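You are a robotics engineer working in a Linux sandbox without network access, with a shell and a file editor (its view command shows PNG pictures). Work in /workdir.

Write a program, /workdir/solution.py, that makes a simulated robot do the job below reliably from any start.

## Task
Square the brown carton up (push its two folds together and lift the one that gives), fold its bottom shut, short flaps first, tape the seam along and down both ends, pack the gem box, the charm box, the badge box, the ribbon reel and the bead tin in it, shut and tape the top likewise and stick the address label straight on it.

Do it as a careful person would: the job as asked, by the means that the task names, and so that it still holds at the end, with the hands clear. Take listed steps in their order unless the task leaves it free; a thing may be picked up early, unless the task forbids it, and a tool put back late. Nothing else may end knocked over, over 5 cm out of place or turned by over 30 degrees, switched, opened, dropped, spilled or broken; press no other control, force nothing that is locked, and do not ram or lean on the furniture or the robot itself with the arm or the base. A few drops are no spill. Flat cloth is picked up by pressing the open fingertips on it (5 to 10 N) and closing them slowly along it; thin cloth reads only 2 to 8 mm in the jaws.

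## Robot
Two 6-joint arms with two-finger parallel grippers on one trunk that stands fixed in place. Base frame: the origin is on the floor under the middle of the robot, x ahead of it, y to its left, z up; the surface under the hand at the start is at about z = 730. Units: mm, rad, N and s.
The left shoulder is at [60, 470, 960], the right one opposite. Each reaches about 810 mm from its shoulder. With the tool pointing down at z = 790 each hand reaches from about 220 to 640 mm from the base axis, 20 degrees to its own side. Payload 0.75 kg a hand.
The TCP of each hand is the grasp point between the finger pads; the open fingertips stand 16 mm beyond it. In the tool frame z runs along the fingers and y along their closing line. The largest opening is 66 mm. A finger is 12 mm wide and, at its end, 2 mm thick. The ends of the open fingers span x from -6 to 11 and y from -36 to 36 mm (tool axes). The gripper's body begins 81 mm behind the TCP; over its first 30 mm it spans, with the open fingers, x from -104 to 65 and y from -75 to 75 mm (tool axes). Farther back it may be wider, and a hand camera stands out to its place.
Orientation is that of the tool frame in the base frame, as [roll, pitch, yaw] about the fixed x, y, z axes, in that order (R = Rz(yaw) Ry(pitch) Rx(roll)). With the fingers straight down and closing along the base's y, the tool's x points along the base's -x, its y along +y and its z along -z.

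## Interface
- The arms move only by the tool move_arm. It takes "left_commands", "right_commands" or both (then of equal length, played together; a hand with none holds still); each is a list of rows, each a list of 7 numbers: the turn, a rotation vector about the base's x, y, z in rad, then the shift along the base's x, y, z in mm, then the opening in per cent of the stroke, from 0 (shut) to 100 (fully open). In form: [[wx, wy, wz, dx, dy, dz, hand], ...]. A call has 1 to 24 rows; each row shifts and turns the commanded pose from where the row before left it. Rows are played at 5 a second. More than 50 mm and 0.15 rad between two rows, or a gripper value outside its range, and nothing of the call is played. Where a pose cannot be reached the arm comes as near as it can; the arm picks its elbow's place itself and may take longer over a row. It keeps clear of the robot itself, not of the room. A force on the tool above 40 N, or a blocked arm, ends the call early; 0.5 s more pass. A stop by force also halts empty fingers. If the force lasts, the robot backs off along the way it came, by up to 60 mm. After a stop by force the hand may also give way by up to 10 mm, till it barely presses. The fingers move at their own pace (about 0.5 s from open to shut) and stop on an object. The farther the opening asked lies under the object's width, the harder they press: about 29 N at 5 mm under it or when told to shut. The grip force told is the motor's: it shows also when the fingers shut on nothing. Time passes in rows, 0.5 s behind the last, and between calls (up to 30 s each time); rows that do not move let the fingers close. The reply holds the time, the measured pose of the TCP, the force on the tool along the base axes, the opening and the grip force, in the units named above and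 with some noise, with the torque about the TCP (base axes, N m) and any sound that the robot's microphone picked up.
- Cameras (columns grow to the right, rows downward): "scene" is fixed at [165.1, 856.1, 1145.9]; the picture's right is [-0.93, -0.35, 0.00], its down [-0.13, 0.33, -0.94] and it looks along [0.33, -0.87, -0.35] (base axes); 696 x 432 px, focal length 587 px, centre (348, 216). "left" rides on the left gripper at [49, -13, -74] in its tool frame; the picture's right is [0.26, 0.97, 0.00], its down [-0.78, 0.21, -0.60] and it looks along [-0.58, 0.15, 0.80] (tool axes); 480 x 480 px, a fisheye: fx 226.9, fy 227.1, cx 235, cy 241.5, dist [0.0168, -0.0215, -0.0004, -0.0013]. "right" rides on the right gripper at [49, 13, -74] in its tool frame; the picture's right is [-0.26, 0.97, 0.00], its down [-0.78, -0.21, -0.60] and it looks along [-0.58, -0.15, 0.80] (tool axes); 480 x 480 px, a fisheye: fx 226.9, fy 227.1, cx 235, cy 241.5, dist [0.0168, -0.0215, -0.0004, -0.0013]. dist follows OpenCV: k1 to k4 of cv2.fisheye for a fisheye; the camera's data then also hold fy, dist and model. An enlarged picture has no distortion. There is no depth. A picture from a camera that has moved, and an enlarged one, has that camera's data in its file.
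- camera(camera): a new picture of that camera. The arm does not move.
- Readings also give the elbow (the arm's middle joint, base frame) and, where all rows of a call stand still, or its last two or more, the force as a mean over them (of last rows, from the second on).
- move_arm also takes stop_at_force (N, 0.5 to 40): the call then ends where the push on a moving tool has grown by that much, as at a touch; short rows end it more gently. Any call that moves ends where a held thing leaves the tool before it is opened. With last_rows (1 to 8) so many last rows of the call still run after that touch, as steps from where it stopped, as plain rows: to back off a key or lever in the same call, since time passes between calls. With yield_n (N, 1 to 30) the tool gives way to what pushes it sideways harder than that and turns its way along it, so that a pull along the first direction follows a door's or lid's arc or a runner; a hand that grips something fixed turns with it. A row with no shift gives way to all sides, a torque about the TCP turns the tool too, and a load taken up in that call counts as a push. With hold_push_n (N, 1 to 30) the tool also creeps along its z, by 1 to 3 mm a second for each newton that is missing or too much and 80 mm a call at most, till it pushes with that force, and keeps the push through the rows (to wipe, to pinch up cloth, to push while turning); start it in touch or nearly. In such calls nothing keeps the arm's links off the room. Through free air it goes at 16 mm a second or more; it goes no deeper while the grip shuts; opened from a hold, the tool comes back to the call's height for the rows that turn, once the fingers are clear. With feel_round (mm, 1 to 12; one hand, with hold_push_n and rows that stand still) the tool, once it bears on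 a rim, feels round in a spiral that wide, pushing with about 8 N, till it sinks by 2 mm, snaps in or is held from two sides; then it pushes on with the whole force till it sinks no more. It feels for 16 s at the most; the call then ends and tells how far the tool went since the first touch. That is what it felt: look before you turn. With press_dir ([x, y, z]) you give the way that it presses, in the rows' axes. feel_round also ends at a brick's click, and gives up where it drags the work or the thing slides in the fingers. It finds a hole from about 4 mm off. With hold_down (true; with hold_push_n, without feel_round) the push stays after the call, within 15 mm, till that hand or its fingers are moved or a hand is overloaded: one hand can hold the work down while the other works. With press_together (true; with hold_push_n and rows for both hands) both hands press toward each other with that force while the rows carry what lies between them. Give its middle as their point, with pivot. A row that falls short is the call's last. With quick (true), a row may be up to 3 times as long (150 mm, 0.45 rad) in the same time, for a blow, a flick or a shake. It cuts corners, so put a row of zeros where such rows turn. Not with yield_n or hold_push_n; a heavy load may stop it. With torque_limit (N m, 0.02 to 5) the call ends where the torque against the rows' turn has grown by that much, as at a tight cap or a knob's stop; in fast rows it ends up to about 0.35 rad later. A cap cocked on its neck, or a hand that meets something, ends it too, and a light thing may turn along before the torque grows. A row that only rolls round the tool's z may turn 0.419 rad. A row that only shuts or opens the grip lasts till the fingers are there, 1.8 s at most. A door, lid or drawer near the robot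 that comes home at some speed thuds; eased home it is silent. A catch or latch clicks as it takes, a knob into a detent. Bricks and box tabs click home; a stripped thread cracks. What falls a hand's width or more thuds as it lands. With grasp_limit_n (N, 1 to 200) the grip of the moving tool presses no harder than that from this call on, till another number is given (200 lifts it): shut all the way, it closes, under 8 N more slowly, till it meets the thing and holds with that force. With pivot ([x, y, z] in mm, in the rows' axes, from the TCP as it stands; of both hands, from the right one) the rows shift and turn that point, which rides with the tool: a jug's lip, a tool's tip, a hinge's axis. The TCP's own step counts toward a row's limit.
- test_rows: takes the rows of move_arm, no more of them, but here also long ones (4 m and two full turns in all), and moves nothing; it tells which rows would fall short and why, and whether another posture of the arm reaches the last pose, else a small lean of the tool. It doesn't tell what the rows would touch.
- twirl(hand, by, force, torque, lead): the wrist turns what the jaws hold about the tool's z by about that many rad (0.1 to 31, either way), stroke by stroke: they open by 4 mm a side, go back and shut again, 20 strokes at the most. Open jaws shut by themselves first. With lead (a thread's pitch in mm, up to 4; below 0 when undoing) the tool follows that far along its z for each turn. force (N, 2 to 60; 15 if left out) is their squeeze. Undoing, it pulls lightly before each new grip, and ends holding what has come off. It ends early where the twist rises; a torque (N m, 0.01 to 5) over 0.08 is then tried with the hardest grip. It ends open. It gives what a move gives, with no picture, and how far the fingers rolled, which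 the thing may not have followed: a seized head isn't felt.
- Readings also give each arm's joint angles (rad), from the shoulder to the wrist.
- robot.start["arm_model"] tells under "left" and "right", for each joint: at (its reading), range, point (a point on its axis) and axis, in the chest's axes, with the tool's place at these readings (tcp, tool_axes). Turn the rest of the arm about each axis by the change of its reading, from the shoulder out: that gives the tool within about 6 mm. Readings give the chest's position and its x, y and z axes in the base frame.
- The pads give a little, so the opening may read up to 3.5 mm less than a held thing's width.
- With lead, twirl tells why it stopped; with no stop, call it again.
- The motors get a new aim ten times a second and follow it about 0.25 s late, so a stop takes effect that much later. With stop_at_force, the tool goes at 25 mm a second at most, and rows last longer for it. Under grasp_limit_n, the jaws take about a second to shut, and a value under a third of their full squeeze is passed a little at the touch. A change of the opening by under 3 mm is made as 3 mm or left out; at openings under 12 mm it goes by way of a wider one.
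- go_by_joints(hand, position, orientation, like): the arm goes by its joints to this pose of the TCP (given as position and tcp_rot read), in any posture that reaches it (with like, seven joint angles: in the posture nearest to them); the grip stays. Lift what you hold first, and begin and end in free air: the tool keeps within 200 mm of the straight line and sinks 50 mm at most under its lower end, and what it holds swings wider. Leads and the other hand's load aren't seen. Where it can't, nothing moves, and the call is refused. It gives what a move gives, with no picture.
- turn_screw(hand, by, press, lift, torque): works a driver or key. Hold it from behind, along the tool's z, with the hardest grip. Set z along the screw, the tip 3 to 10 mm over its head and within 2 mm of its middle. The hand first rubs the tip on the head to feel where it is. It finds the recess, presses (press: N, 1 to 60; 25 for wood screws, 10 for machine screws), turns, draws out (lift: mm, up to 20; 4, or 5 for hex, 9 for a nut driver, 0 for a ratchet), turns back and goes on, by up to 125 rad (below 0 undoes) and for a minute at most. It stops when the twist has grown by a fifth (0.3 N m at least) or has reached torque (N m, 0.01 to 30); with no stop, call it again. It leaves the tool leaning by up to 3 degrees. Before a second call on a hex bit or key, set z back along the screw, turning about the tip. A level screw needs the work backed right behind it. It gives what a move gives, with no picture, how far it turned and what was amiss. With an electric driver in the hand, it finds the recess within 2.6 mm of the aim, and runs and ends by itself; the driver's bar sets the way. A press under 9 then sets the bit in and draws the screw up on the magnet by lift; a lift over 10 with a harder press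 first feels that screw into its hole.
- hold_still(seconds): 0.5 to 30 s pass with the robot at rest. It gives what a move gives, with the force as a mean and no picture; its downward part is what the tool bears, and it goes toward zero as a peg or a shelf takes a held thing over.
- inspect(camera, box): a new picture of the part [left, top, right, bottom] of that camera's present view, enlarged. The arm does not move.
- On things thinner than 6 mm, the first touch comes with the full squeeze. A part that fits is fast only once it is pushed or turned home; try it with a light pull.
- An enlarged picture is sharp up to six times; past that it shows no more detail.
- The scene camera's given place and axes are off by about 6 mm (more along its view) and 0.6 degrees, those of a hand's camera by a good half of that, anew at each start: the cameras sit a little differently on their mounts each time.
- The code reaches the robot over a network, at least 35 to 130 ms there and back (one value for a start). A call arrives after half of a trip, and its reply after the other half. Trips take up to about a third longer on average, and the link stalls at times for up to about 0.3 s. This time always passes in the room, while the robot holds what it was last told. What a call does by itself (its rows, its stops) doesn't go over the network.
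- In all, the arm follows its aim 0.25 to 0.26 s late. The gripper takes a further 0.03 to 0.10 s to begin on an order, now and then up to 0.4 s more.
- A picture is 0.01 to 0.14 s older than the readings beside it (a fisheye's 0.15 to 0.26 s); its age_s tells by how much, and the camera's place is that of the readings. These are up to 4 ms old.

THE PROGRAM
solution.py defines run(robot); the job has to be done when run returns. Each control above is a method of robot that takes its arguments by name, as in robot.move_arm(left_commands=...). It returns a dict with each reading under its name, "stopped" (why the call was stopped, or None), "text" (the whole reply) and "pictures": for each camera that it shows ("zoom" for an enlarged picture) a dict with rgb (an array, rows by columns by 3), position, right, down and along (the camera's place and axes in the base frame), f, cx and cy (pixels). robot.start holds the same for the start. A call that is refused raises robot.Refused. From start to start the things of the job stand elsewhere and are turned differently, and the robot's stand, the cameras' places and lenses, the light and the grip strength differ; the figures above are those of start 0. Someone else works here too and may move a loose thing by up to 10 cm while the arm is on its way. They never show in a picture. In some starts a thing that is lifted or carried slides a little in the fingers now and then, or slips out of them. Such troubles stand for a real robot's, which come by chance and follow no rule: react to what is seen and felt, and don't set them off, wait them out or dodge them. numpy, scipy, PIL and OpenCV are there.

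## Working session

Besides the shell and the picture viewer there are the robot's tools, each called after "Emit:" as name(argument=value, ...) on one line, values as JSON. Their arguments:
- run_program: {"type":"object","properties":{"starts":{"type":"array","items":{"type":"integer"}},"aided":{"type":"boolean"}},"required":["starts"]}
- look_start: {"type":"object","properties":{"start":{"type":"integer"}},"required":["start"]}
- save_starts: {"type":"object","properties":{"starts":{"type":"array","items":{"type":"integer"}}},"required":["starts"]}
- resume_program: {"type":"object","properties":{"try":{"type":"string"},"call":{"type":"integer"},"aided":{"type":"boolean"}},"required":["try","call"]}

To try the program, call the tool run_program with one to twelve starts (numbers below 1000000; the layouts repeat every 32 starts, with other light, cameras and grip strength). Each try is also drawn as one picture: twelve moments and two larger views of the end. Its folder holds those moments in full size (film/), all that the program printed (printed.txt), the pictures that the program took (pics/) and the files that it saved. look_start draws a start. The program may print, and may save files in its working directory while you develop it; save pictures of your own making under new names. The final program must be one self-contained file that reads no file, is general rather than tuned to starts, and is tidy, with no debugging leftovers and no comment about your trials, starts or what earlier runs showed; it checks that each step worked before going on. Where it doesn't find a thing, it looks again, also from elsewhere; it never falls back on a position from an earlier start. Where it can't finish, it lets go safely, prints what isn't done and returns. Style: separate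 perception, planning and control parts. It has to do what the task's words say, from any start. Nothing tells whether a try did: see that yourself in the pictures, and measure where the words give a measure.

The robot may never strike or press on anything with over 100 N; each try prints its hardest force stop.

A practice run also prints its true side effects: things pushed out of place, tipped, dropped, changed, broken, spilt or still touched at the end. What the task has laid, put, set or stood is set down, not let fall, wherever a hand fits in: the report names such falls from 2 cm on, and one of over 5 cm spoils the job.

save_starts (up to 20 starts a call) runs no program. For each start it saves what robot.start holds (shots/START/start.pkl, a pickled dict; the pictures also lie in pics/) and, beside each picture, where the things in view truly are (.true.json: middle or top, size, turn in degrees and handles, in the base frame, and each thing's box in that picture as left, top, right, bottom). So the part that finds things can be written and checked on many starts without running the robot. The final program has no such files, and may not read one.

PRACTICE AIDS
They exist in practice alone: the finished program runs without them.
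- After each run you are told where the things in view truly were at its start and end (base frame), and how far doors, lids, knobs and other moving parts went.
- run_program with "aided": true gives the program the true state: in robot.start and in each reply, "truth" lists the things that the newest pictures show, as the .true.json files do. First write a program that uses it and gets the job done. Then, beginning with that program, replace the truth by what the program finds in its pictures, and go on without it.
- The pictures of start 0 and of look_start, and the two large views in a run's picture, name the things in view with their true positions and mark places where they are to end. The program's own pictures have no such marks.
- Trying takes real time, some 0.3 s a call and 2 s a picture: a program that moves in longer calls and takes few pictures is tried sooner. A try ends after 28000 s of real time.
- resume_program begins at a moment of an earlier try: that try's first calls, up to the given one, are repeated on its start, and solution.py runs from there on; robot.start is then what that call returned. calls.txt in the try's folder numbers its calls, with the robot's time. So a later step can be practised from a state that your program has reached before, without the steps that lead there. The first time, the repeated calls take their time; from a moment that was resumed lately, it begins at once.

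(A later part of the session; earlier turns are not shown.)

```bash
cd /workdir/dev; for f in e9 e14 e15 e18 e19 e20 e25 e26; do echo "#### $f"; cat $f.py; done
```

```text
#### e9
def run(robot):
    g=_start(robot)
    C=_carton(_truth(g))
    PL=lambda C,z: C@tipat(frame((0,-sn(30),-cs(30)),(-1,0,0)),(0,60,z),(-4,0,16))
    PR=lambda C,z: C@tipat(frame((0,sn(30),-cs(30)),(1,0,0)),(0,-170,z),(-4,0,16))
    g.fly('left',PL(C,130)); g.fly('right',PR(C,130))
    g.move(PL(C,30),PR(C,30),grip={'left':0,'right':0})
    g.move(PL(C,5),PR(C,8),step=8); print([apply(g.at(s),(-4,0,16)) for s in SIDE])
    for D in (pose(rz(10),(485,40,730)),pose(rz(0),(485,30,730))):
        g.move(PL(D,5),PR(D,8),step=12,turn=0.05); _st(g,'drag'); C=_carton(_truth(g))
    g.move(PL(D,120),PR(D,60)); C=_carton(_truth(g))
    L=lambda x,z,t=43: C@tipat(frame((sn(t),0,-cs(t)),(1,0,0)),(x,-10,z),(1.5,0,16))
    R=lambda y,z,t=25: C@tipat(frame((0,sn(t),-cs(t)),(1,0,0)),(-60,y,z),(7,0,16))
    g.fly('left',L(-125,100)); g.move([R(-275,60)] and None,[R(-275,60),R(-275,20)],grip={'right':60})
    g.move(L(-125,20),R(-275,6)); g.move(L(-116.5,15)); g.settle('left','right')
    g.move(L(-116.5,2),step=5); print('dz',apply(g.at('left'),(1.5,0,16))[2]-730)
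    g.move(L(-116.5,-2),push={'left':(0,0,-12)}); _st(g,'ledge','left'); print('dz',apply(g.at('left'),(1.5,0,16))[2]-730)
    def arc(a):
        d=np.interp(a,(2,40,75,100),(2,4,4,8)); lead=np.interp(a,(30,70,100),(9,4,0))
        return (-114-(150-d)*cs(a)+lead,2+(150-d)*sn(a),np.interp(a,(90,130),(25,40)))
    g.move(right=R(*arc(2)),step=4)
    g.move(right=[R(*arc(a)) for a in np.linspace(2,132,34)[1:]]); _st(g,'arc'); T=_truth(g)
    if _wall(T)<100: return
    for hold in (0.5,5,20):
        g.robot.hold_still(seconds=hold); print('bent',_wall(_truth(g,show=False)))
        g.move(right=[R(*arc(b)) for b in np.linspace(132,58,12)],step=15); w=_wall(_truth(g,show=False)); print('rest',w)
        if w>87: break
        g.move(right=[R(*arc(b)) for b in np.linspace(58,132,12)],step=15)
    else: g.move(right=[R(*arc(b)) for b in np.linspace(132,58,12)],step=15)
    g.move(L(-135,70),shift(0,-60,60)@g.goal('right'))
    _zoom(g,(460,0,780),200); _truth(g)
    _keep(g,'squared')
#### e14
def run(robot):
    g=_start(robot); _load(g,'029_start1','squared'); g.slip['right']=vec(0,6,5.7)
    T=_truth(g); K0=_carton(T)@shift(0,0,78.5)
    H=flapgrip(25,1)
    g.move(right=shift(-30,-130,80)@g.goal('right'))
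    g.move(shift(-25,0,50)@g.goal('left'))
    g.move([K0@H@shift(0,0,-50)],grip={'left':60}); g.move(K0@H,step=15); g.hand(left=0); _st(g,'grip','left')
    P=tumble(K0,pose(rz(55)@ry(90),(430,-60,851)),(-121,121))
    g.move([K@H for K in P[1:-1]],step=20); _fl(g,'air'); _zoom(g,(440,-30,860),200)
    g.move(shift(0,0,-3)@P[-1]@H,step=6); _fl(g,'down'); g.hand(left=60); g.move(shift(0,0,90)@g.goal('left'))
    T=_fl(g,'stood',('left','scene')); _zoom(g,(440,-30,860),200); print(_S(T))
    _keep(g,'stood')
#### e15
def run(robot):
    g=_start(robot); _load(g,'038_start1','stood'); g.slip['right']=vec(0,6,5.7)
    S=pose(rz(146),(434,-57.5,730))
    def F(side,b,r=55,out=0,up=0):
        s=SIDE[side]; R=frame((0,-sn(20),-cs(20)),(1,0,0)) if s<0 else frame((-sn(15),sn(15),-cs(20)),(-1,0,0))
        return S@tipat(R,(s*(112+out-r*sn(b)+3.5*cs(b)),-20 if s<0 else 15,163+up+r*cs(b)+3.5*sn(b)),(1.5,0,16))
    both=lambda *a,**k:[F(s,*a,**k) for s in SIDE]
    path=lambda bs,**k:[[F(s,b,**k) for b in bs] for s in SIDE]
    g.move(shift(0,0,10)@g.goal('left'),grip={'left':0})
    for s in SIDE: g.fly(s,F(s,0,out=25,up=70),then=[F(s,0,out=25),F(s,90),F(s,130)])
    g.move(*both(0,out=25),grip={'left':0,'right':0}); _fl(g,'pre')
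    last=0
    for b in (20,50,90,125):
        g.move(*path(np.linspace(last,b,6)),step=8,push={s:S[:3,:3]@vec(-SIDE[s]*cs(b),0,-sn(b))*4 for s in SIDE}); last=b; _st(g,'b%d'%b); _fl(g,'  at'); _zoom(g,(434,-57,900),130)
    g.robot.hold_still(seconds=3)
    g.move(*path(np.linspace(125,30,8)),step=15); _fl(g,'rest'); g.robot.hold_still(seconds=5); _fl(g,'rest'); _zoom(g,(434,-57,900),130)
    _keep(g,'short')
#### e18
def run(robot):
    g=_start(robot); _load(g,'042_start1','short'); g.slip['right']=vec(0,6,5.7)
    S=pose(rz(143),(425,-61.5,730))
    up=lambda z: g.move(*[shift(0,0,z)@g.goal(s) for s in SIDE])
    up(50)
    for w in (26,21,17):
        if w:
            g.move(*[shortpose(S,s,15,90) for s in SIDE],grip={'left':100,'right':100})
            g.move(*[shortpose(S,s,15,-30) for s in SIDE],step=15,push={s:(0,0,-2) for s in SIDE}); _fl(g,'down')
            g.move(*[shortpose(S,s,w/2-2,-30) for s in SIDE],grip={s:w/0.66 for s in SIDE},step=4,push={s:(0,0,-2) for s in SIDE}); g.hand(left=w/0.66,right=w/0.66); _fl(g,'pinch %d'%w); _st(g,'  ')
            g.move(*[shortpose(S,s,15,-30) for s in SIDE],grip={'left':100,'right':100},step=4)
            g.move(*[shortpose(S,s,15,100) for s in SIDE]); S=_mid(_fl(g,'   rest'))
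        g.move(*[longpose(S,s,0,out=25,up=70) for s in SIDE],grip={'left':0,'right':100})
        g.move(*[longpose(S,s,0,out=15) for s in SIDE])
        g.move(*[[longpose(S,s,b) for b in (0,15,30,45)] for s in SIDE],step=8,push={s:S[:3,:3]@vec(0,SIDE[s]*0.9,-0.4)*5 for s in SIDE}); _st(g,'long'); T=_fl(g,'  long'); _zoom(g,(434,-57,880),150)
        if T['brown carton back bottom flap']['now']>32: break
        g.move(*[longpose(S,s,0,out=15) for s in SIDE],step=15); g.move(*[longpose(S,s,0,out=25,up=70) for s in SIDE]); S=_mid(_fl(g,'   rest'))
    else: return
    _keep(g,'half',S)
    g.move(*[[longpose(S,s,b) for b in (60,75,90)] for s in SIDE],step=8,push={s:(0,0,-5) for s in SIDE}); _st(g,'shut'); _fl(g,'  long')
    H=lambda z: S@tipat(RL,(55,0,170.5+z),(1.5,0,16))
    g.move(longpose(S,'left',90,up=10),push={'left':(0,0,-3)}); g.move(H(10),grip={'left':75},push={'left':(0,0,-3)},step=5); g.move(H(-1),push={'left':(0,0,-10)},step=5); _st(g,'hold'); _fl(g,'  at')
    g.move(right=S@shift(0,40,100)@inv(S)@g.goal('right')); _st(g,'hold','left'); S=_mid(_fl(g,'  at')); _zoom(g,(434,-57,880),150)
    _keep(g,'long',S)
#### e19
def run(robot):
    g=_start(robot); g.slip['right']=vec(0,6,5.7)
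    S=_mid(_fl(g,'start')); W=lambda *f: S[:3,:3]@vec(*f)
    for s in SIDE: g.sync(s)
    A=lambda y,z,x=80: S@tipat(RL,(x,y,167+z),(1.5,0,16))
    RR=frame((0,-sn(35),-cs(35)),(1,0,0))
    def N(b,r=60,out=0,up=0): return S@tipat(RR,(45,76.5+out-r*sn(b)+3.5*cs(b),167+up+r*cs(b)+3.5*sn(b)),(1.5,0,16))
    g.move(A(-65,90,150),N(0,out=25,up=60),grip={'left':68,'right':100})
    g.move(A(-65,10),N(0,out=15)); g.move(A(-56,1),N(0)); _st(g,'set'); _fl(g,'  at'); last=0
    for b in (20,45,70,90):
        f=6
        g.move([A(-56,1)]*4,[N(a,r=np.interp(a,(0,90),(62,50))) for a in np.linspace(last,b,5)[1:]],step=8,push={'right':W(0,-cs(b)*f,-sn(b)*f),'left':W(0,cs(b)*f,0)}); last=b; _st(g,'b%d'%b); _fl(g,'  at')
    g.move(right=N(90,r=50,up=-1),push={'right':(0,0,-14)}); _st(g,'pin','right'); _zoom(g,(434,-57,880),150)
    def F(b,r=55,out=0,up=0): return S@tipat(RL,(45,-(76.5+out-r*sn(b)+3.5*cs(b)),167+up+r*cs(b)+3.5*sn(b)),(1.5,0,16))
    g.move(A(-65,50,150)); g.move([A(-110,55,150),F(0,out=25)],grip={'left':0}); _fl(g,'  at'); last=0
    for b in (20,45,70,90):
        g.move([F(a) for a in np.linspace(last,b,5)[1:]],[N(90,r=50,up=-1)]*4,step=8,push={'left':W(0,cs(b)*5,-sn(b)*5),'right':W(0,-cs(b)*3,-14)}); last=b; _st(g,'b%d'%b); _fl(g,'  at')
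    _zoom(g,(434,-57,880),150)
    H=lambda z: S@tipat(RL,(55,0,170.5+z),(1.5,0,16))
    g.move(right=S@shift(-70,0,0)@inv(S)@N(90,r=50,up=3),push={'right':(0,0,-4)},step=10)
    g.move(F(90,up=10),push={'left':(0,0,-3)}); g.move(H(10),grip={'left':75},push={'left':(0,0,-3)},step=5); g.move(H(-1),push={'left':(0,0,-10)},step=5); _st(g,'hold'); _fl(g,'  at')
    g.move(right=S@shift(0,40,100)@inv(S)@g.goal('right')); _st(g,'hold','left'); S=_mid(_fl(g,'  at')); _zoom(g,(434,-57,880),150)
    _keep(g,'long',S)
#### e20
def run(robot):
    g=_start(robot); g.slip['right']=vec(0,6,5.7)
    g.grip['left']=75; g.adopt('left',(0,0,-10)); g.synced.add('left'); g.sync('right')
    G=pose(rz(2),(499,-281,759))
    T=_fl(g,'start'); S=pose(rz(143),(435,-74,900.5))
    takegun(g,G); _gun(g); _keep(g,'gun',S)
    P=lambda s,z,th: gunpose(S,s,z,th)@HOLD
    g.move(right=shift(0,-60,60)@g.goal('right'))
    for A in (P(-200,60,0),P(-160,-45,0)):
        print(best_posture('right',[A],g.aim['right']))
    g.fly('right',P(-190,40,0),then=[P(-126,-50,0),P(-126,12,0),P(0,12,30),P(126,12,55),P(126,-50,55)])
    _gun(g); _zoom(g,apply(S,(-130,0,30)),150)
    g.move(right=P(-150,-45,0),step=15); g.settle('right'); _gun(g);  _zoom(g,apply(S,(-130,0,0)),100)
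    g.robot.inspect(camera='right',box=[80,80,400,400])
    _keep(g,'ready',S)
#### e25
def run(robot):
    g=_start(robot); S=_load(g,'046_start1','ready'); g.slip['right']=vec(-2,6,4.5)
    W=lambda *f: S[:3,:3]@vec(*f)
    P=lambda s,z,th: gunpose(S,s,z,th)@HOLD
    def z(tag,s=-100):
        _txt(g); print(tag,'roller',apply(inv(S)@g.at('right')@inv(HOLD),(141.5,-50.5,0)))
    g.move(left=g.goal('left'),push={'left':(0,0,-15)})
    g.move(right=P(-140,-56,0),step=5)
    g.move(right=P(-124,-52,0),step=5,push={'right':W(6.5,0,0)}); z('wall')
    for h in range(-47,0,5):
        g.move(right=P(-124,h,0),step=5,push={'right':W(6.5,0,3)}); z('h%d'%h)
    _gun(g)
    g.move(right=[P(-113.5-12*cs(a),12*sn(a),a/9) for a in (15,30,45,60,75,90)],step=4,push={'right':W(0,0,-4)}); z('edge')
    for s in (-100,-90,-80,-70,-60,-50):
        g.move(right=P(s,12,15),step=5,push={'right':W(0,0,-4)}); z('s%d'%s)
    g.move(left=g.goal('left')); g.move(left=shift(0,0,30)@g.goal('left'),step=10); g.move(left=shift(0,150,30)@g.goal('left')); _gun(g)
    g.move(right=P(60,12,30),step=6,push={'right':W(0,0,-4)}); z('60')
    for s in (70,80,90,100):
        g.move(right=P(s,12,35),step=5,push={'right':W(0,0,-4)}); z('s%d'%s)
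    _gun(g)
    H=lambda z: tipat(frame((0,-sn(45),-cs(45)),(-1,0,0)),apply(S,(-10,-50,z)),(-4,0,16))
    g.move(left=[shift(0,40,0)@H(50),H(20)],grip={'left':0}); g.move(left=H(-1),push={'left':(0,0,-15)},step=5); _st(g,'hold','left'); _gun(g); _zoom(g,apply(S,(50,0,0)),160)
    _keep(g,'end',S)
    g.move(right=[P(111.75+12*sn(a),12*cs(a),35+a/4.5) for a in (0,15,30,45,60,75,90)],step=4,push={'right':W(-6,0,2)}); z('edge')
    for h in range(-5,-56,-5):
        g.move(right=P(123.75,h,55),step=5,push={'right':W(-6,0,3)}); z('h%d'%h)
    _gun(g); _zoom(g,apply(S,(100,0,0)),130)
    g.move(right=[P(135,-50,50),P(150,-20,45),P(150,70,30)],step=10,push={'right':W(0,0,3)}); z('cut'); _gun(g); _zoom(g,apply(S,(100,0,0)),130)
    g.move(left=g.goal('left')); g.move(left=shift(0,0,30)@g.goal('left'),step=10); g.move(left=shift(-50,250,0)@g.goal('left')); _zoom(g,apply(S,(50,0,-20)),130)
    _keep(g,'taped',S)
#### e26
def run(robot):
    g=_start(robot); S=_load(g,'051_start1','end')
    W=lambda *f: S[:3,:3]@vec(*f)
    P=lambda s,z,th: gunpose(S,s,z,th)@HOLD
    def z(tag,s=-100):
        _txt(g); print(tag,'roller',apply(inv(S)@g.at('right')@inv(HOLD),(141.5,-50.5,0)))
    g.move(right=[P(112,12,42),P(122,10,48),P(128,2,52),P(128,-10,55)],step=4,push={'right':W(0,0,2)}); z('edge')
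    g.move(right=P(123.75,-12,55),step=2,push={'right':W(-5.5,0,3)}); z('press'); _gun(g)
    for h in range(-17,-56,-5):
        g.move(right=P(123.75,h,55),step=5,push={'right':W(-5.5,0,3)}); z('h%d'%h)
    _gun(g)
    g.move(right=P(135,-50,50),step=5,push={'right':W(0,0,3)})
    g.move(right=[P(150,-20,45),P(150,70,30)],step=10,push={'right':W(0,0,3)}); z('cut'); _gun(g)
    g.move(left=g.goal('left')); g.move(left=shift(0,0,30)@g.goal('left'),step=10); g.move(left=shift(-50,250,0)@g.goal('left'))
    g.move(right=shift(60,-200,0)@g.goal('right'))
    G=pose(rz(2),(499,-281,759))
    g.fly('right',shift(0,0,200)@G@TAKE); g.move(right=shift(0,0,2)@G@TAKE,step=15); g.hand(right=70); g.move(right=shift(-20,0,100)@G@TAKE); _gun(g)
    g.fly('right',pose(frame((0.1,1,-0.6),(1,0,0)),(590,-250,900))); g.robot.inspect(camera='right',box=[60,100,260,300])
    g.fly('left',pose(frame((0.6,-0.8,-1.2),(1,0.7,0)),(290,130,900))); g.robot.inspect(camera='left',box=[100,60,380,340]); _zoom(g,apply(S,(50,0,-20)),130)
    _keep(g,'taped',S)
```

```bash
cd /workdir/dev; for f in e27 e30 e31 e32 e33; do echo "#### $f"; cat $f.py; done; cat ../mont.py; ls ../runs/052_start1 ../runs/052_start1/pics | head -50
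```

```text
#### e27
def run(robot):
    g=_start(robot); _load(g,'052_start1','taped'); g.slip['right']=vec(0,6,5.7)
    B0=pose(rz(143),(433,-70,851)); B1=pose(np.array([[0,0,1],[1,0,0],[0,1,0.]]),(470,20,808.5))
    corners=np.array([(x,y,z) for x in (-114,114) for y in (-78.5,78.5) for z in (-121,50)])
    path=[]
    for t in np.linspace(0,1,13):
        K=blend(B0,B1,t); K[2,3]+=730-apply(K,corners)[:,2].min()+15; path.append(K)
    g.move(shift(-20,60,60)@g.goal('left'),shift(0,0,80)@g.goal('right'),grip={'left':100,'right':100})
    for s in SIDE: g.fly(s,shift(0,0,40)@B0@clampgrip(s,40),then=[B0@clampgrip(s)]+[K@clampgrip(s) for K in path])
    go=lambda Ks,out=0,f=0,**k: g.move(*[[K@clampgrip(s,out) for K in Ks] for s in SIDE],push={s:-SIDE[s]*f*Ks[-1][:3,0] for s in SIDE},**k)
    go([B0],12); g.settle('left','right'); go([B0],0,0,step=4); _fl(g,'touch'); go([B0]*3,0,8); _st(g,'clamp'); _fl(g,'clamp'); _zoom(g,(440,-30,860),200)
    go(path[:1],0,8,step=5); _fl(g,'lift')
    for i in range(1,13,4):
        go(path[i:i+4],0,8,step=15); _st(g,'turn'); _fl(g,'turn'); _zoom(g,(440,-30,860),200)
    go([shift(0,0,-2)@B1],0,8,step=5); _fl(g,'down'); go([B1]*2,0,0); go([B1],20,0,step=5); 
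    g.move(*[shift(0,0,60)@B1@clampgrip(s,50) for s in SIDE]); _all(g); _zoom(g,(440,-30,860),200)
    _keep(g,'lying')
#### e30
def run(robot):
    g=_start(robot); _load(g,'054_start1','touch')
    B0=pose(rz(143),(433,-70,851)); al=40
    cg=lambda s,out=0: clampgrip(s,out,al=al,y=25,z=0)
    go=lambda Ks,out=0,f=0,**k: g.move(*[[K@cg(s,out) for K in Ks] for s in SIDE],push={s:-SIDE[s]*f*Ks[-1][:3,0] for s in SIDE},**k)
    def z(tag,pic=False):
        T=_truth(g,show=False); c=T['brown carton']
        print(tag,c['centre'],c['yaw'],c['tilt'],T['brown carton inside']['top'],*[apply(inv(B0)@g.at(s),(-4,0,16)) for s in SIDE],*[B0[:3,:3].T@g.force(s) for s in SIDE])
        if pic: _zoom(g,(335,-15,860),70)
    go([B0]*3,0,8); z('clamp')
    B1=B0@shift(0,-25,0)
    go([B1],0,8,step=5); z('side')
    go([shift(0,0,25)@B1],0,8,step=5); z('up'); go([B1],0,8,step=5); z('down'); go([B1]*3,0,0); z('loose')
    mid=(g.read('left')[:3,3]-g.read('right')[:3,3])/2
    g.raw([(0,0,0)]*6,[(0,0,0)]*6,hold_push_n=10,press_together=True,pivot=[*map(float,mid)]); z('pt')
    g.raw([(0,0,0)]*3+[(0,0,4)]*6,[(0,0,0)]*3+[(0,0,4)]*6,hold_push_n=10,press_together=True,pivot=[*map(float,mid)]); z('pt up',True)
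#### e31
def run(robot):
    g=_start(robot); _load(g,'054_start1','touch')
    B0=pose(rz(143),(433,-70,851)); S=shift(0,0,49.5)@B0
    def z(tag,pic=False):
        T=_truth(g,show=False); c=T['brown carton']
        print(tag,c['centre'],c['yaw'],c['tilt'],*[apply(inv(S)@g.at(s),(1.5,0,16)) for s in SIDE],*[B0[:3,:3].T@g.force(s) for s in SIDE])
        if pic: _zoom(g,(435,-65,860),150)
    g.move(*[B0@clampgrip(s,20,y=25,z=0) for s in SIDE]); g.move(*[B0@clampgrip(s,20,y=25,z=100) for s in SIDE])
    L=lambda x,y,h: S@tipat(RL,(x,y,h),(7,0,16)); R=lambda x,y,h: S@tipat(frame((0,-sn(35),-cs(35)),(1,0,0)),(x,y,h),(7,0,16))
    g.move(L(50,-50,30),R(-50,50,30),grip={'left':0,'right':0}); g.move(L(50,-50,0),R(-50,50,0),step=6); 
    P={s:(0,0,-6) for s in SIDE}
    g.move(L(50,-50,-1),R(-50,50,-1),push=P); z('press')
    S1=pose(rz(20),(455,-10,900.5))@pose(rz(143)); S=S1
    g.move(L(50,-50,-1),R(-50,50,-1),push=P,step=10,turn=0.04); z('drag',True)
    g.move(L(50,-50,0),R(-50,50,0)); g.move(L(50,-50,50),R(-50,50,50)); T=_truth(g,show=False); S=shift(0,0,170.5)@_mid(T)
    C=lambda s,out,h=0,x=0: S@tipat(frame((0,SIDE[s]*cs(35),-sn(35)),(SIDE[s],0,0)) if s=='left' else frame((0,-cs(35),-sn(35)),(1,0,0)),(x,-SIDE[s]*(78.25+out),-45+h),(-4,0,16))
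    C=lambda s,out,h=0,x=0: S@tipat(frame((0,SIDE[s]*cs(45),-sn(45)),(-SIDE[s],0,0)),(x,-SIDE[s]*(78.25+out),-45+h),(-4,0,16))
    print([C(s,0)[:3,0] for s in SIDE])
    g.move(*[C(s,30,95) for s in SIDE],grip={'left':100,'right':100}); g.move(*[C(s,15) for s in SIDE]); g.move(*[C(s,0) for s in SIDE],step=5)
    P={s:S[:3,1]*SIDE[s]*8 for s in SIDE}
    g.move(*[[C(s,0)]*3 for s in SIDE],push=P); z('clamp',True)
    g.move(*[C(s,0,25) for s in SIDE],push=P,step=5); z('up',True)
#### e32
def run(robot):
    g=_start(robot); _load(g,'054_start1','touch')
    S=pose(rz(162),(460.5,-9,900.5))
    for s in SIDE: g.grip[s]=100; g.adopt(s)
    def z(tag,pic=False):
        T=_truth(g,show=False); c=T['brown carton']
        print(tag,c['centre'],c['yaw'],c['tilt'],*[apply(inv(S)@g.at(s),(1.5,0,16)) for s in SIDE],*[S[:3,:3].T@g.force(s) for s in SIDE])
        if pic: _zoom(g,(465,-5,860),150)
    g.raw([-S[:3,1]*12]*5,[S[:3,1]*12]*5); g.raw([(0,0,30)]*4,[(0,0,30)]*4)
    for s in SIDE: g.sync(s)
    for al,sg,w in ((45,1,100),(45,1,0)):
        C=lambda s,out,h=0,x=0: S@tipat(frame((0,SIDE[s]*cs(al),-sn(al)),(sg*SIDE[s],0,0)),(x,-SIDE[s]*(78.25+out),-45+h),(7,0,16))
        if w:
            for s in SIDE: g.fly(s,C(s,40,95),then=[C(s,0)])
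        g.move(*[C(s,15) for s in SIDE],grip={'left':w,'right':w}); g.move(*[C(s,0) for s in SIDE],step=5)
        P={s:S[:3,1]*SIDE[s]*8 for s in SIDE}
        g.move(*[[C(s,0)]*3 for s in SIDE],push=P); z('clamp')
        g.move(*[C(s,0,25) for s in SIDE],push=P,step=5); z('up',True)
        g.move(*[C(s,0,0) for s in SIDE],push=P,step=5); z('down')
        P={s:S[:3,1]*SIDE[s]*15 for s in SIDE}
        g.move(*[[C(s,0)]*3 for s in SIDE],push=P); g.move(*[C(s,0,25) for s in SIDE],push=P,step=5); z('up15')
        g.move(*[C(s,0,0) for s in SIDE],push=P,step=5); g.move(*[[C(s,0)]*3 for s in SIDE])
#### e33
def run(robot):
    g=_start(robot); _load(g,'029_start1','squared'); g.slip['right']=vec(0,6,5.7)
    T=_truth(g); S=_carton(T)@shift(0,0,157)
    def z(tag,pic=False):
        T=_truth(g,show=False); c=T['brown carton']
        print(tag,c['centre'],c['yaw'],c['tilt'],_wall(T),*[apply(inv(S)@g.at(s),(1.5,0,16)) for s in SIDE],*[S[:3,:3].T@g.force(s) for s in SIDE])
        if pic: _zoom(g,(465,-5,860),150)
    g.move(shift(-30,50,130)@g.goal('left'),shift(0,-30,60)@g.goal('right'),grip={'left':0,'right':0})
    P=lambda s,h,x=0: S@tipat(frame((0,-SIDE[s]*sn(35),-cs(35)),(-SIDE[s],0,0)),(x,SIDE[s]*70,h),(-4,0,16))
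    for s in SIDE: g.fly(s,P(s,60))
    g.move(*[P(s,0) for s in SIDE],step=8); F={s:(0,0,-4) for s in SIDE}
    g.move(*[P(s,-1) for s in SIDE],push=F); z('press')
    g.move(*[P(s,-1,-30) for s in SIDE],push=F,step=6); z('drag',True)
    g.move(*[P(s,0,-30) for s in SIDE]); g.move(*[P(s,40,-30) for s in SIDE]); S=_carton(_truth(g))@shift(0,0,157)
    C=lambda s,out,h=0,x=0: S@tipat(frame((0,-SIDE[s]*cs(30),-sn(30)),(-SIDE[s],0,0)),(x,SIDE[s]*(113.5+out),-60+h),(-4,0,16))
    g.move(*[C(s,30,100) for s in SIDE],grip={'left':100,'right':100}); g.move(*[C(s,15) for s in SIDE]); g.move(*[C(s,0) for s in SIDE],step=5)
    F={s:-S[:3,1]*SIDE[s]*8 for s in SIDE}
    g.move(*[[C(s,0)]*3 for s in SIDE],push=F); z('clamp')
    g.move(*[C(s,0,25) for s in SIDE],push=F,step=5); z('up',True)
import sys
from PIL import Image, ImageDraw
def mont(files, out='/tmp/a.png', cols=2, scale=1.0):
    ims=[Image.open(f).convert('RGB') for f in files]
    ims=[m.resize((int(m.width*scale),int(m.height*scale)),Image.LANCZOS) for m in ims]
    w=max(m.width for m in ims); h=max(m.height for m in ims)
    rows=(len(ims)+cols-1)//cols
    W=Image.new('RGB',(w*cols,h*rows))
    for i,m in enumerate(ims):
        ImageDraw.Draw(m).text((3,3),files[i].split('/')[-1],fill=(255,255,0))
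        W.paste(m,((i%cols)*w,(i//cols)*h))
    W.save(out)
if __name__=='__main__':
    mont(sys.argv[3:],cols=int(sys.argv[1]),scale=float(sys.argv[2]))
../runs/052_start1:
calls.txt
film
film.png
log.pkl
pics
printed.txt
solution.py
state_taped.pkl

../runs/052_start1/pics:
252_zoom.json
252_zoom.png
256_scene.json
256_scene.png
265_scene.json
265_scene.png
268_scene.json
268_scene.png
278_scene.json
278_scene.png
280_zoom.json
280_zoom.png
282_zoom.json
282_zoom.png
283_scene.json
283_scene.png
284_zoom.json
284_zoom.png
```

View /workdir/runs/052_start1/pics/284_zoom.png

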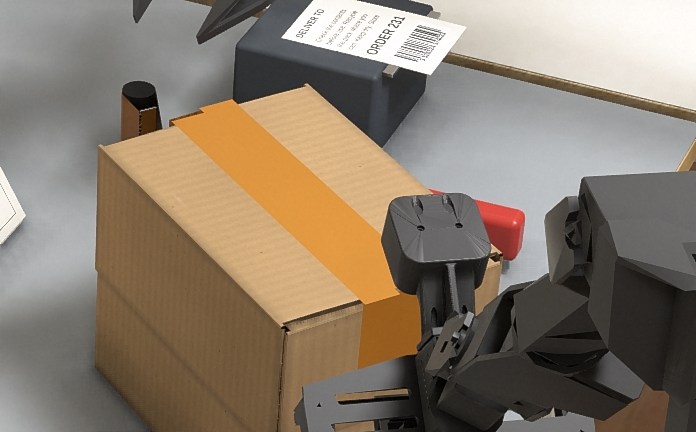

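View /workdir/start0/pics/000_scene.png

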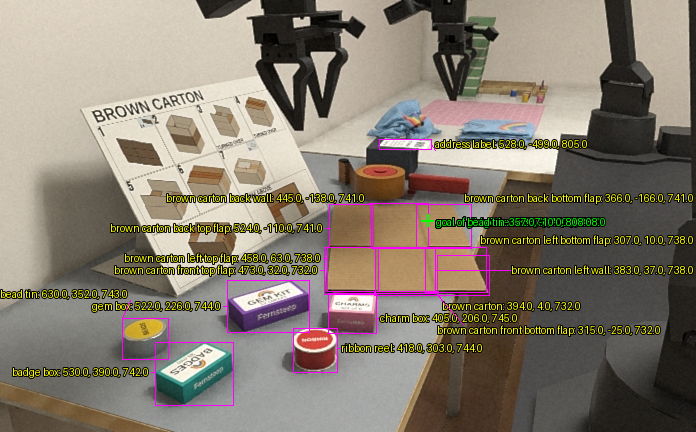

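```bash
cd /workdir; cat runs/059_start1/printed.txt runs/060_start1/printed.txt runs/061_start1/printed.txt; cat runs/057_start1/printed.txt runs/058_start1/printed.txt; cat runs/053_start1/printed.txt
```

```text
Traceback (most recent call last):
  File "solution.py", line 537, in run
    g.raw([(*(-S[:3,1]*12),0)]*5,[(*(S[:3,1]*12),0)]*5); g.raw([(0,0,30)]*4,[(0,0,30)]*4)
    ~~~~~^^^^^^^^^^^^^^^^^^^^^^^^^^^^^^^^^^^^^^^^^^^^^^
  File "solution.py", line 398, in raw
    self.r = self.robot.move_arm(**args, **opts)
             ~~~~~~~~~~~~~~~~~~~^^^^^^^^^^^^^^^^
  File "solution.py", line 416, in g
    r = f(**kw); self.n += 1; self._put(name, kw, r); self.last = r
Refused: a row must be a list of 7 entries
clamp [443.0, -80.0, 851.0] -17.0 90 [ -1.5 -83.3 -50.5] [  0.8  84.8 -52.2] [  6.6 -13.6   0.9] [ 3.8 14.2  1. ]
up [443.0, -81.0, 851.0] -17.0 90 [  0.3 -82.9 -28.4] [  1.1  84.6 -29.2] [ -0.6 -10.3  -5.6] [ 0.6 11.4 -6.9]
down [444.0, -79.0, 851.0] -17.0 90 [ -1.1 -84.2 -51.3] [  0.5  83.5 -51.2] [ -0.2 -11.7   4.3] [-1.8  9.7  5.2]
STOP stopped in row 3 (left hand): the arm was blocked (hand on something outside); the commanded pose is now the measured one []
STOP stopped in row 6 (left hand): the arm was blocked (hand on something outside); the commanded pose is now the measured one []
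up15 [444.0, -78.0, 851.0] -17.0 90 [ -6.7 -85.6 -11.8] [ -0.7  82.1 -23.1] [11.3 -1.8  0.4] [-1.2 -1.4  1.7]
STOP stopped in row 8 (left hand): the arm was blocked (hand on something outside); the commanded pose is now the measured one []
clamp [446.0, -78.0, 851.0] -18.0 90 [ -7.  -86.  -36.5] [ -3.   81.3 -41.9] [ 15.1 -15.5   0.4] [ 4.9 20.   2. ]
up [445.0, -78.0, 851.0] -20.0 90 [ -6.3 -86.2 -14.1] [  0.   80.8 -18.4] [ -0.8 -12.1  -6. ] [ 1.  12.4 -7.9]
down [446.0, -77.0, 851.0] -21.0 90 [ -7.5 -87.6 -36.1] [  0.1  79.6 -41.6] [ -2.7 -11.8   3.7] [-0.8 10.   5.2]
STOP stopped in row 3 (left hand): the arm was blocked (hand on something outside); the commanded pose is now the measured one []
STOP stopped in row 4 (left hand): the arm was blocked (hand on something outside); the commanded pose is now the measured one []
up15 [445.0, -77.0, 851.0] -21.0 90 [ -9.1 -85.8  -8.8] [  1.4  80.5 -20.2] [ 9.6 -1.5  0.5] [-1.1 -0.6  1.4]
STOP stopped in row 9 (left hand): the arm was blocked (hand on something outside); the commanded pose is now the measured one []
  truth[1]: brown carton [487.  40. 732.] yaw -87.0 tilt 0; BBF=0 FBF=-0 RBF=2 LBF=0 BW=92 LW=88 BTF=0
press [487.0, 40.0, 732.0] -87.0 0 87.9 [ 1.6 67.3  1.1] [ -1.  -66.8   0.3] [-2.1  1.4  6.6] [-2.1 -1.4  6.4]
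drag [474.0, 42.0, 735.0] -86.0 4 86.1 [-28.5  67.2   3.9] [-25.8 -68.8   3.3] [ 9.7 -7.1  1.5] [12.   7.4  3.5]
  truth[14]: brown carton [475.  41. 732.] yaw -87.0 tilt 0; BW=94 BBF=0 LW=86 BTF=0 LBF=0 RBF=2 LTF=-0 FBF=1
clamp [473.0, 64.0, 750.0] -87.0 9 67.0 [  1.9 113.9 -57.4] [   0.1 -114.6  -58.5] [-4.9 11.8  4.4] [ -6.1 -13.8   2.6]
up [469.0, 87.0, 774.0] -88.0 23 42.7 [-14.5  91.3 -28.6] [-23.8 -84.3 -31.6] [ 7.4 -3.8 -6.3] [ 9.1  3.9 -7.3]
Traceback (most recent call last):
  File "solution.py", line 540, in run
    g.move(L(50,-50,-1),R(-50,50,-1),push=P); z('press')
                                              ~^^^^^^^^^
  File "solution.py", line 534, in z
    print(tag,c['centre'],c['yaw'],c['tilt'],T['brown carton inside']['top'],*[apply(inv(S)@g.at(s),(1.5,0,16)) for s in SIDE],*[B0[:3,:3].T@g.force(s) for s in SIDE])
                                             ~^^^^^^^^^^^^^^^^^^^^^^^
KeyError: 'brown carton inside'
press [390.0, -132.0, 851.0] -37.0 90 [ 49.  -55.9   2.2] [-50.1  42.4   2.6] [0.9 0.2 9.4] [-1.7 -4.8 11.7]
drag [436.0, -86.0, 851.0] -20.0 91 [ 47.8 -54.6   1.2] [-51.5  49.3   0.7] [-10.9   3.5   0.3] [ 2.9 10.8  9. ]
[array([ 0.2,  0.7, -0.7]), array([-0.2, -0.7, -0.7])]
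clamp [440.0, -83.0, 851.0] -18.0 90 [  4.6 -82.8 -55.2] [  2.3  80.6 -52.3] [ 6.3 -8.7  1.5] [ 0.  15.6  1.4]
up [440.0, -83.0, 851.0] -18.0 90 [  7.7 -82.3 -32.8] [  3.3  80.8 -27.6] [ 2.7 -7.7 -6.2] [-2.7  7.5 -7.5]
touch [9] [388.0, -133.0, 851.0] -37.0 90 BBF=90 FBF=90 LBF=90 LTF=-0 LW=92 RBF=90 RW=92
clamp[10] l [305.7 -28.1 866.7] err [2.4 0.7 0.6] 0.2deg F [-9.2 12.2  3.5] w 66.0
clamp[10] r [ 504.9 -181.9  865.5] err [-3.4  1.4 -0.6] 0.9deg F [14.  -3.5 -5.1] w 65.8
clamp [11] [383.0, -130.0, 852.0] -38.0 90 BBF=90 FBF=90 LBF=90 LTF=-0 LW=92 RBF=90 RW=92
lift [15] [383.0, -130.0, 851.0] -41.0 90 BBF=90 FBF=90 LBF=90 LTF=-0 LW=92 RBF=90 RW=92
turn[16] l [351.8  43.5 966.5] err [3.5 5.4 3.6] 2.1deg F [  4.  -10.9  -2.3] w 66.0
turn[16] r [ 472.8 -137.   920.7] err [-25.2  28.7   1.5] 5.1deg F [ 6.6  2.2 -5.6] w 65.8
turn [17] [347.0, -80.0, 851.0] -57.0 90 BBF=90 BW=88 FBF=90 LBF=90 LTF=-0 LW=92 RBF=90 RW=92
turn[19] l [407.1 100.4 953.5] err [-7.9 -0.5 -4.7] 2.6deg F [-8.   5.4  0.2] w 66.0
turn[19] r [ 466.6 -112.5  921.3] err [-21.1  28.8   6.8] 4.4deg F [-11.9  -5.5   3.7] w 65.6
turn [20] [347.0, -80.0, 851.0] -57.0 90 BBF=90 BW=88 FBF=90 FTF=1 LBF=90 LW=92 RBF=90 RW=92
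turn[22] l [470.1 130.7 863.9] err [-15.  -17.7  -4.7] 3.9deg F [-13.4   5.9   2.7] w 66.0
turn[22] r [493.4 -90.2 927.8] err [ 8.3 18.2 59.2] 8.2deg F [-12.8 -11.4  29.8] w 62.4
turn [23] [364.0, -69.0, 851.0] -57.0 91 BBF=90 BTF=14 BW=88 FBF=90 LBF=90 LTF=-0 LW=92 RBF=90 RW=92
STOP stopped in row 4 (right hand): the force on the tool passed its limit at 40 N (the readings are from after the stop); the commanded pose is now the measured one []
down [26] [368.0, -66.0, 859.0] -57.0 94 BBF=90 BW=88 FBF=90 LBF=90 LTF=-0 LW=92 RBF=90 RW=92
  all[32]: BBF=90 BTF=1 BW=88 FBF=90 FTF=1 LBF=90 RBF=90 RTF=0 RW=92 [-0.2  0.4 -0.9] [ 357. -107.  887.] [496. -42. 887.] None [ 465. -166.  836.]
KEPT lying after own call 33 t 361.7
```

```bash
cd /workdir; for n in 054 055 056; do echo "## $n"; cat runs/${n}_start1/printed.txt; done; echo; cat runs/038_start1/printed.txt; python3 - <<'E'
import json
d=json.load(open('/workdir/shots/1/pics/000_scene.true.json'))
for t in (d if isinstance(d,list) else d.get('things',d)): print(t)
E
```

```text
## 054
touch [389.0, -134.0, 851.0] -37.0 90 [114.   26.2   0.1] [-116.2   25.5   -4.3] [ 8.6 -6.6  4.2] [-10.4 -12.   -5.9]
KEPT touch after own call 9 t 344.4
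clamp 8 [383.0, -130.0, 852.0] -38.0 90 [112.8  23.6  -0.6] [-109.2   25.6   -1.4] [17.6 -8.1  2.9] [-8.9 -0.2 -4.4]
  up [383.0, -130.0, 852.0] -38.0 90 [112.7  21.9  17.2] [-109.3   25.4   17.6] [ 6.   2.9 -7.6] [-18.6 -10.7  -5.3]
  2s [383.0, -130.0, 853.0] -38.0 90 [112.7  21.9  17.2] [-109.3   25.4   17.6] [ 6.   2.9 -7.6] [-18.6 -10.7  -5.3]
  down [384.0, -131.0, 852.0] -38.0 90 [111.8  24.1  -0.4] [-110.    27.4   -1.7] [12.4 -2.8  3.7] [-3.5  9.5  3.6]
clamp 14 [378.0, -127.0, 852.0] -40.0 90 [112.1  24.5  -1.3] [-109.5   25.3   -0.9] [19.1 -0.3  4. ] [-19.   -3.5  -4.8]
  up [377.0, -128.0, 855.0] -40.0 90 [112.   22.8  17.6] [-109.7   24.8   20.3] [ 6.8  8.8 -5.9] [-23.   -9.4  -4.6]
  2s [377.0, -128.0, 855.0] -40.0 90 [112.   22.8  17.6] [-109.7   24.8   20.3] [ 6.8  8.8 -5.9] [-23.   -9.4  -4.6]
  down [378.0, -129.0, 852.0] -40.0 90 [111.2  22.9   1.7] [-110.3   27.3   -1.6] [20.5 -3.4  4.2] [-9.8 10.   3.2]
STOP stopped in row 3 (right hand): the arm was blocked (hand on something outside); the commanded pose is now the measured one []
clamp 20 [375.0, -126.0, 851.0] -40.0 90 [111.6  22.8  -0. ] [-110.8   26.6    1.5] [ 3.7 -3.1  1.5] [0.3 2.6 1.2]
STOP stopped in row 3 (right hand): the arm was blocked (hand on something outside); the commanded pose is now the measured one []
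  up [380.0, -127.0, 851.0] -40.0 90 [106.3  29.7  42.3] [-114.7   24.8   29.2] [ 2.8 -3.6  1.5] [-1.3 -0.6 -0.3]
  2s [380.0, -127.0, 851.0] -40.0 90 [106.3  29.7  42.3] [-114.7   24.8   29.2] [ 2.8 -3.6  1.5] [-1.3 -0.6 -0.3]
STOP stopped in row 5 (right hand): the arm was blocked (hand on something outside); the commanded pose is now the measured one []
  down [379.0, -127.0, 851.0] -40.0 90 [106.3  31.9  23.1] [-114.4   24.5   18.8] [ 0.5 -0.3 -1.2] [ 3.6  4.7 -2.5]
## 055
clamp 40 [383.0, -130.0, 851.0] -38.0 90 [430.0, -69.0, 891.0] [113.3  15.3 -11.4] [-112.    16.9  -13. ]
  up [382.0, -130.0, 851.0] -38.0 90 [430.0, -70.0, 891.0] [113.6  14.2   1.7] [-111.9   17.3    0.5]
  up [383.0, -129.0, 852.0] -38.0 90 [430.0, -69.0, 892.0] [113.2  13.5  18.4] [-112.1   16.8   15.9]
  down [386.0, -131.0, 851.0] -38.0 90 [432.0, -70.0, 891.0] [110.9  17.1  -7.1] [-114.4   15.5  -10.8]
LIMIT right [ 0.2  1.2  0.8 -2.  -1.7  0.3] [ 0.2  1.3  0.6 -1.9 -1.8  0.4]
STOP None ["left hand out of reach, approached as far as the arm can: row 3 (row 3: the arm would meet the robot's body; short by 5.0 mm and 0.087 rad)"]
LIMIT right [ 0.2  1.2  0.7 -1.9 -1.8  0.3] [ 0.2  1.2  0.7 -1.9 -1.8  0.3]
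LIMIT right [ 0.2  1.2  0.7 -1.9 -1.8  0.3] [ 0.2  1.2  0.6 -1.9 -1.8  0.3]
LIMIT right [ 0.2  1.2  0.6 -1.9 -1.8  0.3] [ 0.2  1.2  0.6 -1.9 -1.8  0.3]
LIMIT right [ 0.2  1.2  0.6 -1.9 -1.8  0.3] [ 0.2  1.2  0.6 -1.9 -1.8  0.3]
LIMIT right [ 0.2  1.2  0.6 -1.9 -1.8  0.3] [ 0.2  1.2  0.6 -1.9 -1.8  0.3]
clamp 25 [380.0, -128.0, 852.0] -39.0 90 [428.0, -68.0, 891.0] [111.8  15.3 -13.2] [-113.3   18.   -12.6]
LIMIT right [ 0.2  1.2  0.6 -1.9 -1.8  0.3] [ 0.2  1.2  0.6 -1.9 -1.8  0.3]
LIMIT right [ 0.2  1.2  0.6 -1.9 -1.8  0.3] [ 0.2  1.2  0.6 -1.9 -1.8  0.3]
  up [380.0, -128.0, 852.0] -39.0 90 [428.0, -68.0, 892.0] [112.1  14.5   1.3] [-113.4   18.3    2.3]
  up [380.0, -128.0, 852.0] -39.0 90 [428.0, -68.0, 891.0] [112.1  14.4  16.1] [-113.5   17.7   17.5]
LIMIT right [ 0.2  1.2  0.7 -1.9 -1.8  0.3] [ 0.2  1.2  0.6 -1.9 -1.8  0.3]
LIMIT right [ 0.2  1.2  0.6 -1.9 -1.8  0.3] [ 0.2  1.2  0.6 -1.9 -1.8  0.3]
  down [380.0, -127.0, 852.0] -39.0 90 [428.0, -67.0, 892.0] [112.5  13.6 -12.3] [-113.    16.9   -8. ]
LIMIT right [ 0.2  1.2  0.6 -1.9 -1.8  0.3] [ 0.2  1.2  0.6 -1.9 -1.8  0.3]
LIMIT right [ 0.2  1.2  0.6 -1.9 -1.8  0.3] [ 0.2  1.2  0.6 -1.9 -1.8  0.3]
LIMIT right [ 0.2  1.2  0.6 -1.9 -1.8  0.3] [ 0.2  1.3  0.6 -1.9 -1.8  0.3]
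LIMIT right [ 0.2  1.3  0.6 -1.9 -1.8  0.3] [ 0.2  1.2  0.7 -1.9 -1.8  0.3]
STOP None ["left hand out of reach, approached as far as the arm can: row 1 (row 1: the arm would meet the robot's body; short by 9.0 mm and 0.017 rad)"]
clamp 25 [378.0, -127.0, 852.0] -40.0 90 [427.0, -68.0, 891.0] [108.7  19.5 -12.4] [-116.8   16.3   -1.7]
  up [377.0, -127.0, 852.0] -40.0 90 [426.0, -68.0, 892.0] [108.9  20.    0.3] [-116.8   16.9   11.7]
  up [377.0, -127.0, 853.0] -40.0 90 [426.0, -68.0, 893.0] [109.2  18.8  14.8] [-116.3   17.6   26.7]
  down [374.0, -127.0, 854.0] -41.0 90 [424.0, -69.0, 893.0] [110.   15.7 -14. ] [-115.3   18.8   -2. ]
## 056
clamp [384.0, -129.0, 851.0] -38.0 90 [431.0, -69.0, 891.0] [112.4  24.4   0. ] [-113.2   25.8   -0.6] [15.5 -5.3  2.8] [-0.7 10.5  2.2]
side [384.0, -129.0, 851.0] -38.0 90 [431.0, -69.0, 891.0] [113.5  -2.   -1.9] [-112.3    1.2   -0.6] [ 0.6 10.1 -6.3] [ 0.6 12.8  2.8]
up [382.0, -127.0, 851.0] -40.0 90 [431.0, -68.0, 891.0] [113.8  -3.   22.3] [-110.7    1.1   21.9] [ 3.8  5.2 -5.8] [-13.9  -6.   -6.3]
down [384.0, -123.0, 852.0] -40.0 90 [434.0, -64.0, 891.0] [113.9  -4.9  -3.2] [-111.3   -6.2   17.5] [16.7 -7.3  3.6] [-4.5  8.3 12.7]
loose [385.0, -124.0, 851.0] -39.0 90 [434.0, -65.0, 891.0] [113.8  -4.2  -4.5] [-113.7   -3.3   -0.3] [ 5.1 -5.2  2.6] [4.4 5.8 3. ]
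pt [393.0, -127.0, 851.0] -40.0 90 [443.0, -68.0, 891.0] [104.8   7.   -8.7] [-120.7    7.6  -13.5] [17.4 -8.5  4. ] [-18.2 -12.9  -5.6]
pt up [397.0, -128.0, 851.0] -41.0 90 [448.0, -70.0, 891.0] [99.1  8.8 -4.1] [-126.4   10.9   10.9] [15.3 -0.6 -7.5] [-20.7 -10.6  -3.9]

  truth[1]: brown carton [487.  40. 732.] yaw -87.0 tilt 0; BBF=0 FBF=-0 RBF=2 LBF=0 BW=92 RW=88 LW=88
grip[6] l [381.1  74.2 882.9] err [-0.9 -0.3 -2.1] 0.4deg F [-3.4  4.3  5.7] w 2.6
air [9] [386.0, -115.0, 855.0] -34.0 88 BBF=-2 BTF=0 BW=95 FBF=0 LBF=0 LW=85 RBF=2 RW=85
down [12] [385.0, -117.0, 851.0] -34.0 90 BBF=0 BTF=-0 BW=95 FBF=0 LBF=0 LW=85 RBF=2 RW=85
stood [16] [385.0, -117.0, 851.0] -34.0 90 BBF=0 BTF=-0 BW=95 FBF=0 LBF=0 LW=85 RBF=2 RW=85
[[ -0.8  -0.6   0.  427.8]
 [  0.6  -0.8   0.  -53.6]
 [  0.    0.    1.  730. ]
 [  0.    0.    0.    1. ]]
KEPT stood after own call 17 t 82.3
{'name': 'brown carton', 'centre': [460.0, 80.0, 732.0], 'size': [220.0, 91.0, 4.0], 'yaw': -90.0, 'tilt': 0, 'foot_top_z': [730.0, 733.0], 'box': [345, 247, 375, 258]}
{'name': 'gem box', 'centre': [380.0, 421.0, 744.0], 'size': [100.0, 50.0, 28.0], 'yaw': -55.0, 'tilt': 0, 'foot_top_z': [730.0, 758.0], 'box': [336, 293, 362, 331]}
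{'name': 'brown carton inside', 'top': [420.0, 80.0, 808.0], 'size': [208.0, 138.0], 'yaw': -90.0}
{'name': 'charm box', 'centre': [486.0, 463.0, 745.0], 'size': [60.0, 50.0, 30.0], 'yaw': 130.0, 'tilt': 0, 'foot_top_z': [730.0, 760.0], 'box': [293, 295, 316, 323]}
{'name': 'badge box', 'centre': [359.0, 238.0, 742.0], 'size': [75.0, 45.0, 25.0], 'yaw': -20.0, 'tilt': 0, 'foot_top_z': [730.0, 755.0], 'box': [370, 258, 401, 285]}
{'name': 'ribbon reel', 'centre': [455.0, 284.0, 744.0], 'size': [52.0, 52.0, 28.0], 'yaw': 162.0, 'tilt': 0, 'foot_top_z': [730.0, 758.0], 'box': [337, 260, 356, 280]}
{'name': 'bead tin', 'centre': [622.0, 427.0, 743.0], 'size': [54.0, 54.0, 26.0], 'yaw': 68.0, 'tilt': 0, 'foot_top_z': [730.0, 756.0], 'box': [257, 274, 277, 294]}
{'name': 'address label', 'centre': [515.0, -440.0, 805.0], 'size': [76.0, 114.0, 0.0], 'yaw': -90.0, 'tilt': 0, 'foot_top_z': [804.0, 806.0], 'box': [404, 122, 437, 137]}
{'name': 'brown carton back bottom flap', 'centre': [376.0, -70.0, 741.0], 'handles': [[346.0, -106.0, 741.0]], 'moves': 'turns', 'axis': [0.0, -1.0, 0.0], 'pivot': [414.0, -70.0, 741.0], 'now': 0.0, 'shut_open': [90.0, 0.0], 'box': [395, 189, 442, 233]}
{'name': 'brown carton back wall', 'centre': [460.0, -70.0, 741.0], 'moves': 'turns', 'axis': [-1.0, 0.0, 0.0], 'pivot': [460.0, -180.0, 739.0], 'now': 178.0, 'shut_open': [90.0, 0.0], 'box': [367, 181, 421, 226]}
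{'name': 'brown carton front bottom flap', 'centre': [376.0, 80.0, 732.0], 'handles': [[346.0, 116.0, 732.0]], 'moves': 'turns', 'axis': [0.0, 1.0, 0.0], 'pivot': [414.0, 80.0, 732.0], 'now': 0.0, 'shut_open': [90.0, 0.0], 'box': [375, 222, 426, 265]}
{'name': 'brown carton left bottom flap', 'centre': [380.0, 115.0, 738.0], 'handles': [[350.0, 91.0, 739.0]], 'moves': 'turns', 'axis': [0.0, -1.0, 0.03], 'pivot': [418.0, 115.0, 738.0], 'now': 0.0, 'shut_open': [90.0, 0.0], 'box': [374, 226, 416, 264]}
{'name': 'brown carton left wall', 'centre': [460.0, 115.0, 738.0], 'moves': 'turns', 'axis': [-1.0, 0.0, 0.0], 'pivot': [460.0, 40.0, 739.0], 'now': 2.0, 'shut_open': [90.0, 0.0], 'box': [346, 218, 394, 256]}
{'name': 'brown carton back top flap', 'centre': [544.0, -70.0, 741.0], 'handles': [[574.0, -70.0, 741.0]], 'moves': 'turns', 'axis': [0.0, 1.0, 0.0], 'pivot': [506.0, -70.0, 741.0], 'now': 0.0, 'shut_open': [90.0, 0.0], 'box': [346, 177, 394, 217]}
{'name': 'brown carton front top flap', 'centre': [544.0, 80.0, 732.0], 'handles': [[574.0, 80.0, 732.0]], 'moves': 'turns', 'axis': [0.0, -1.0, 0.0], 'pivot': [506.0, 80.0, 732.0], 'now': 0.0, 'shut_open': [90.0, 0.0], 'box': [323, 211, 367, 247]}
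{'name': 'brown carton left top flap', 'centre': [540.0, 115.0, 738.0], 'handles': [[570.0, 115.0, 738.0]], 'moves': 'turns', 'axis': [0.0, 1.0, -0.03], 'pivot': [502.0, 115.0, 738.0], 'now': 0.0, 'shut_open': [90.0, 0.0], 'box': [324, 211, 368, 247]}
```

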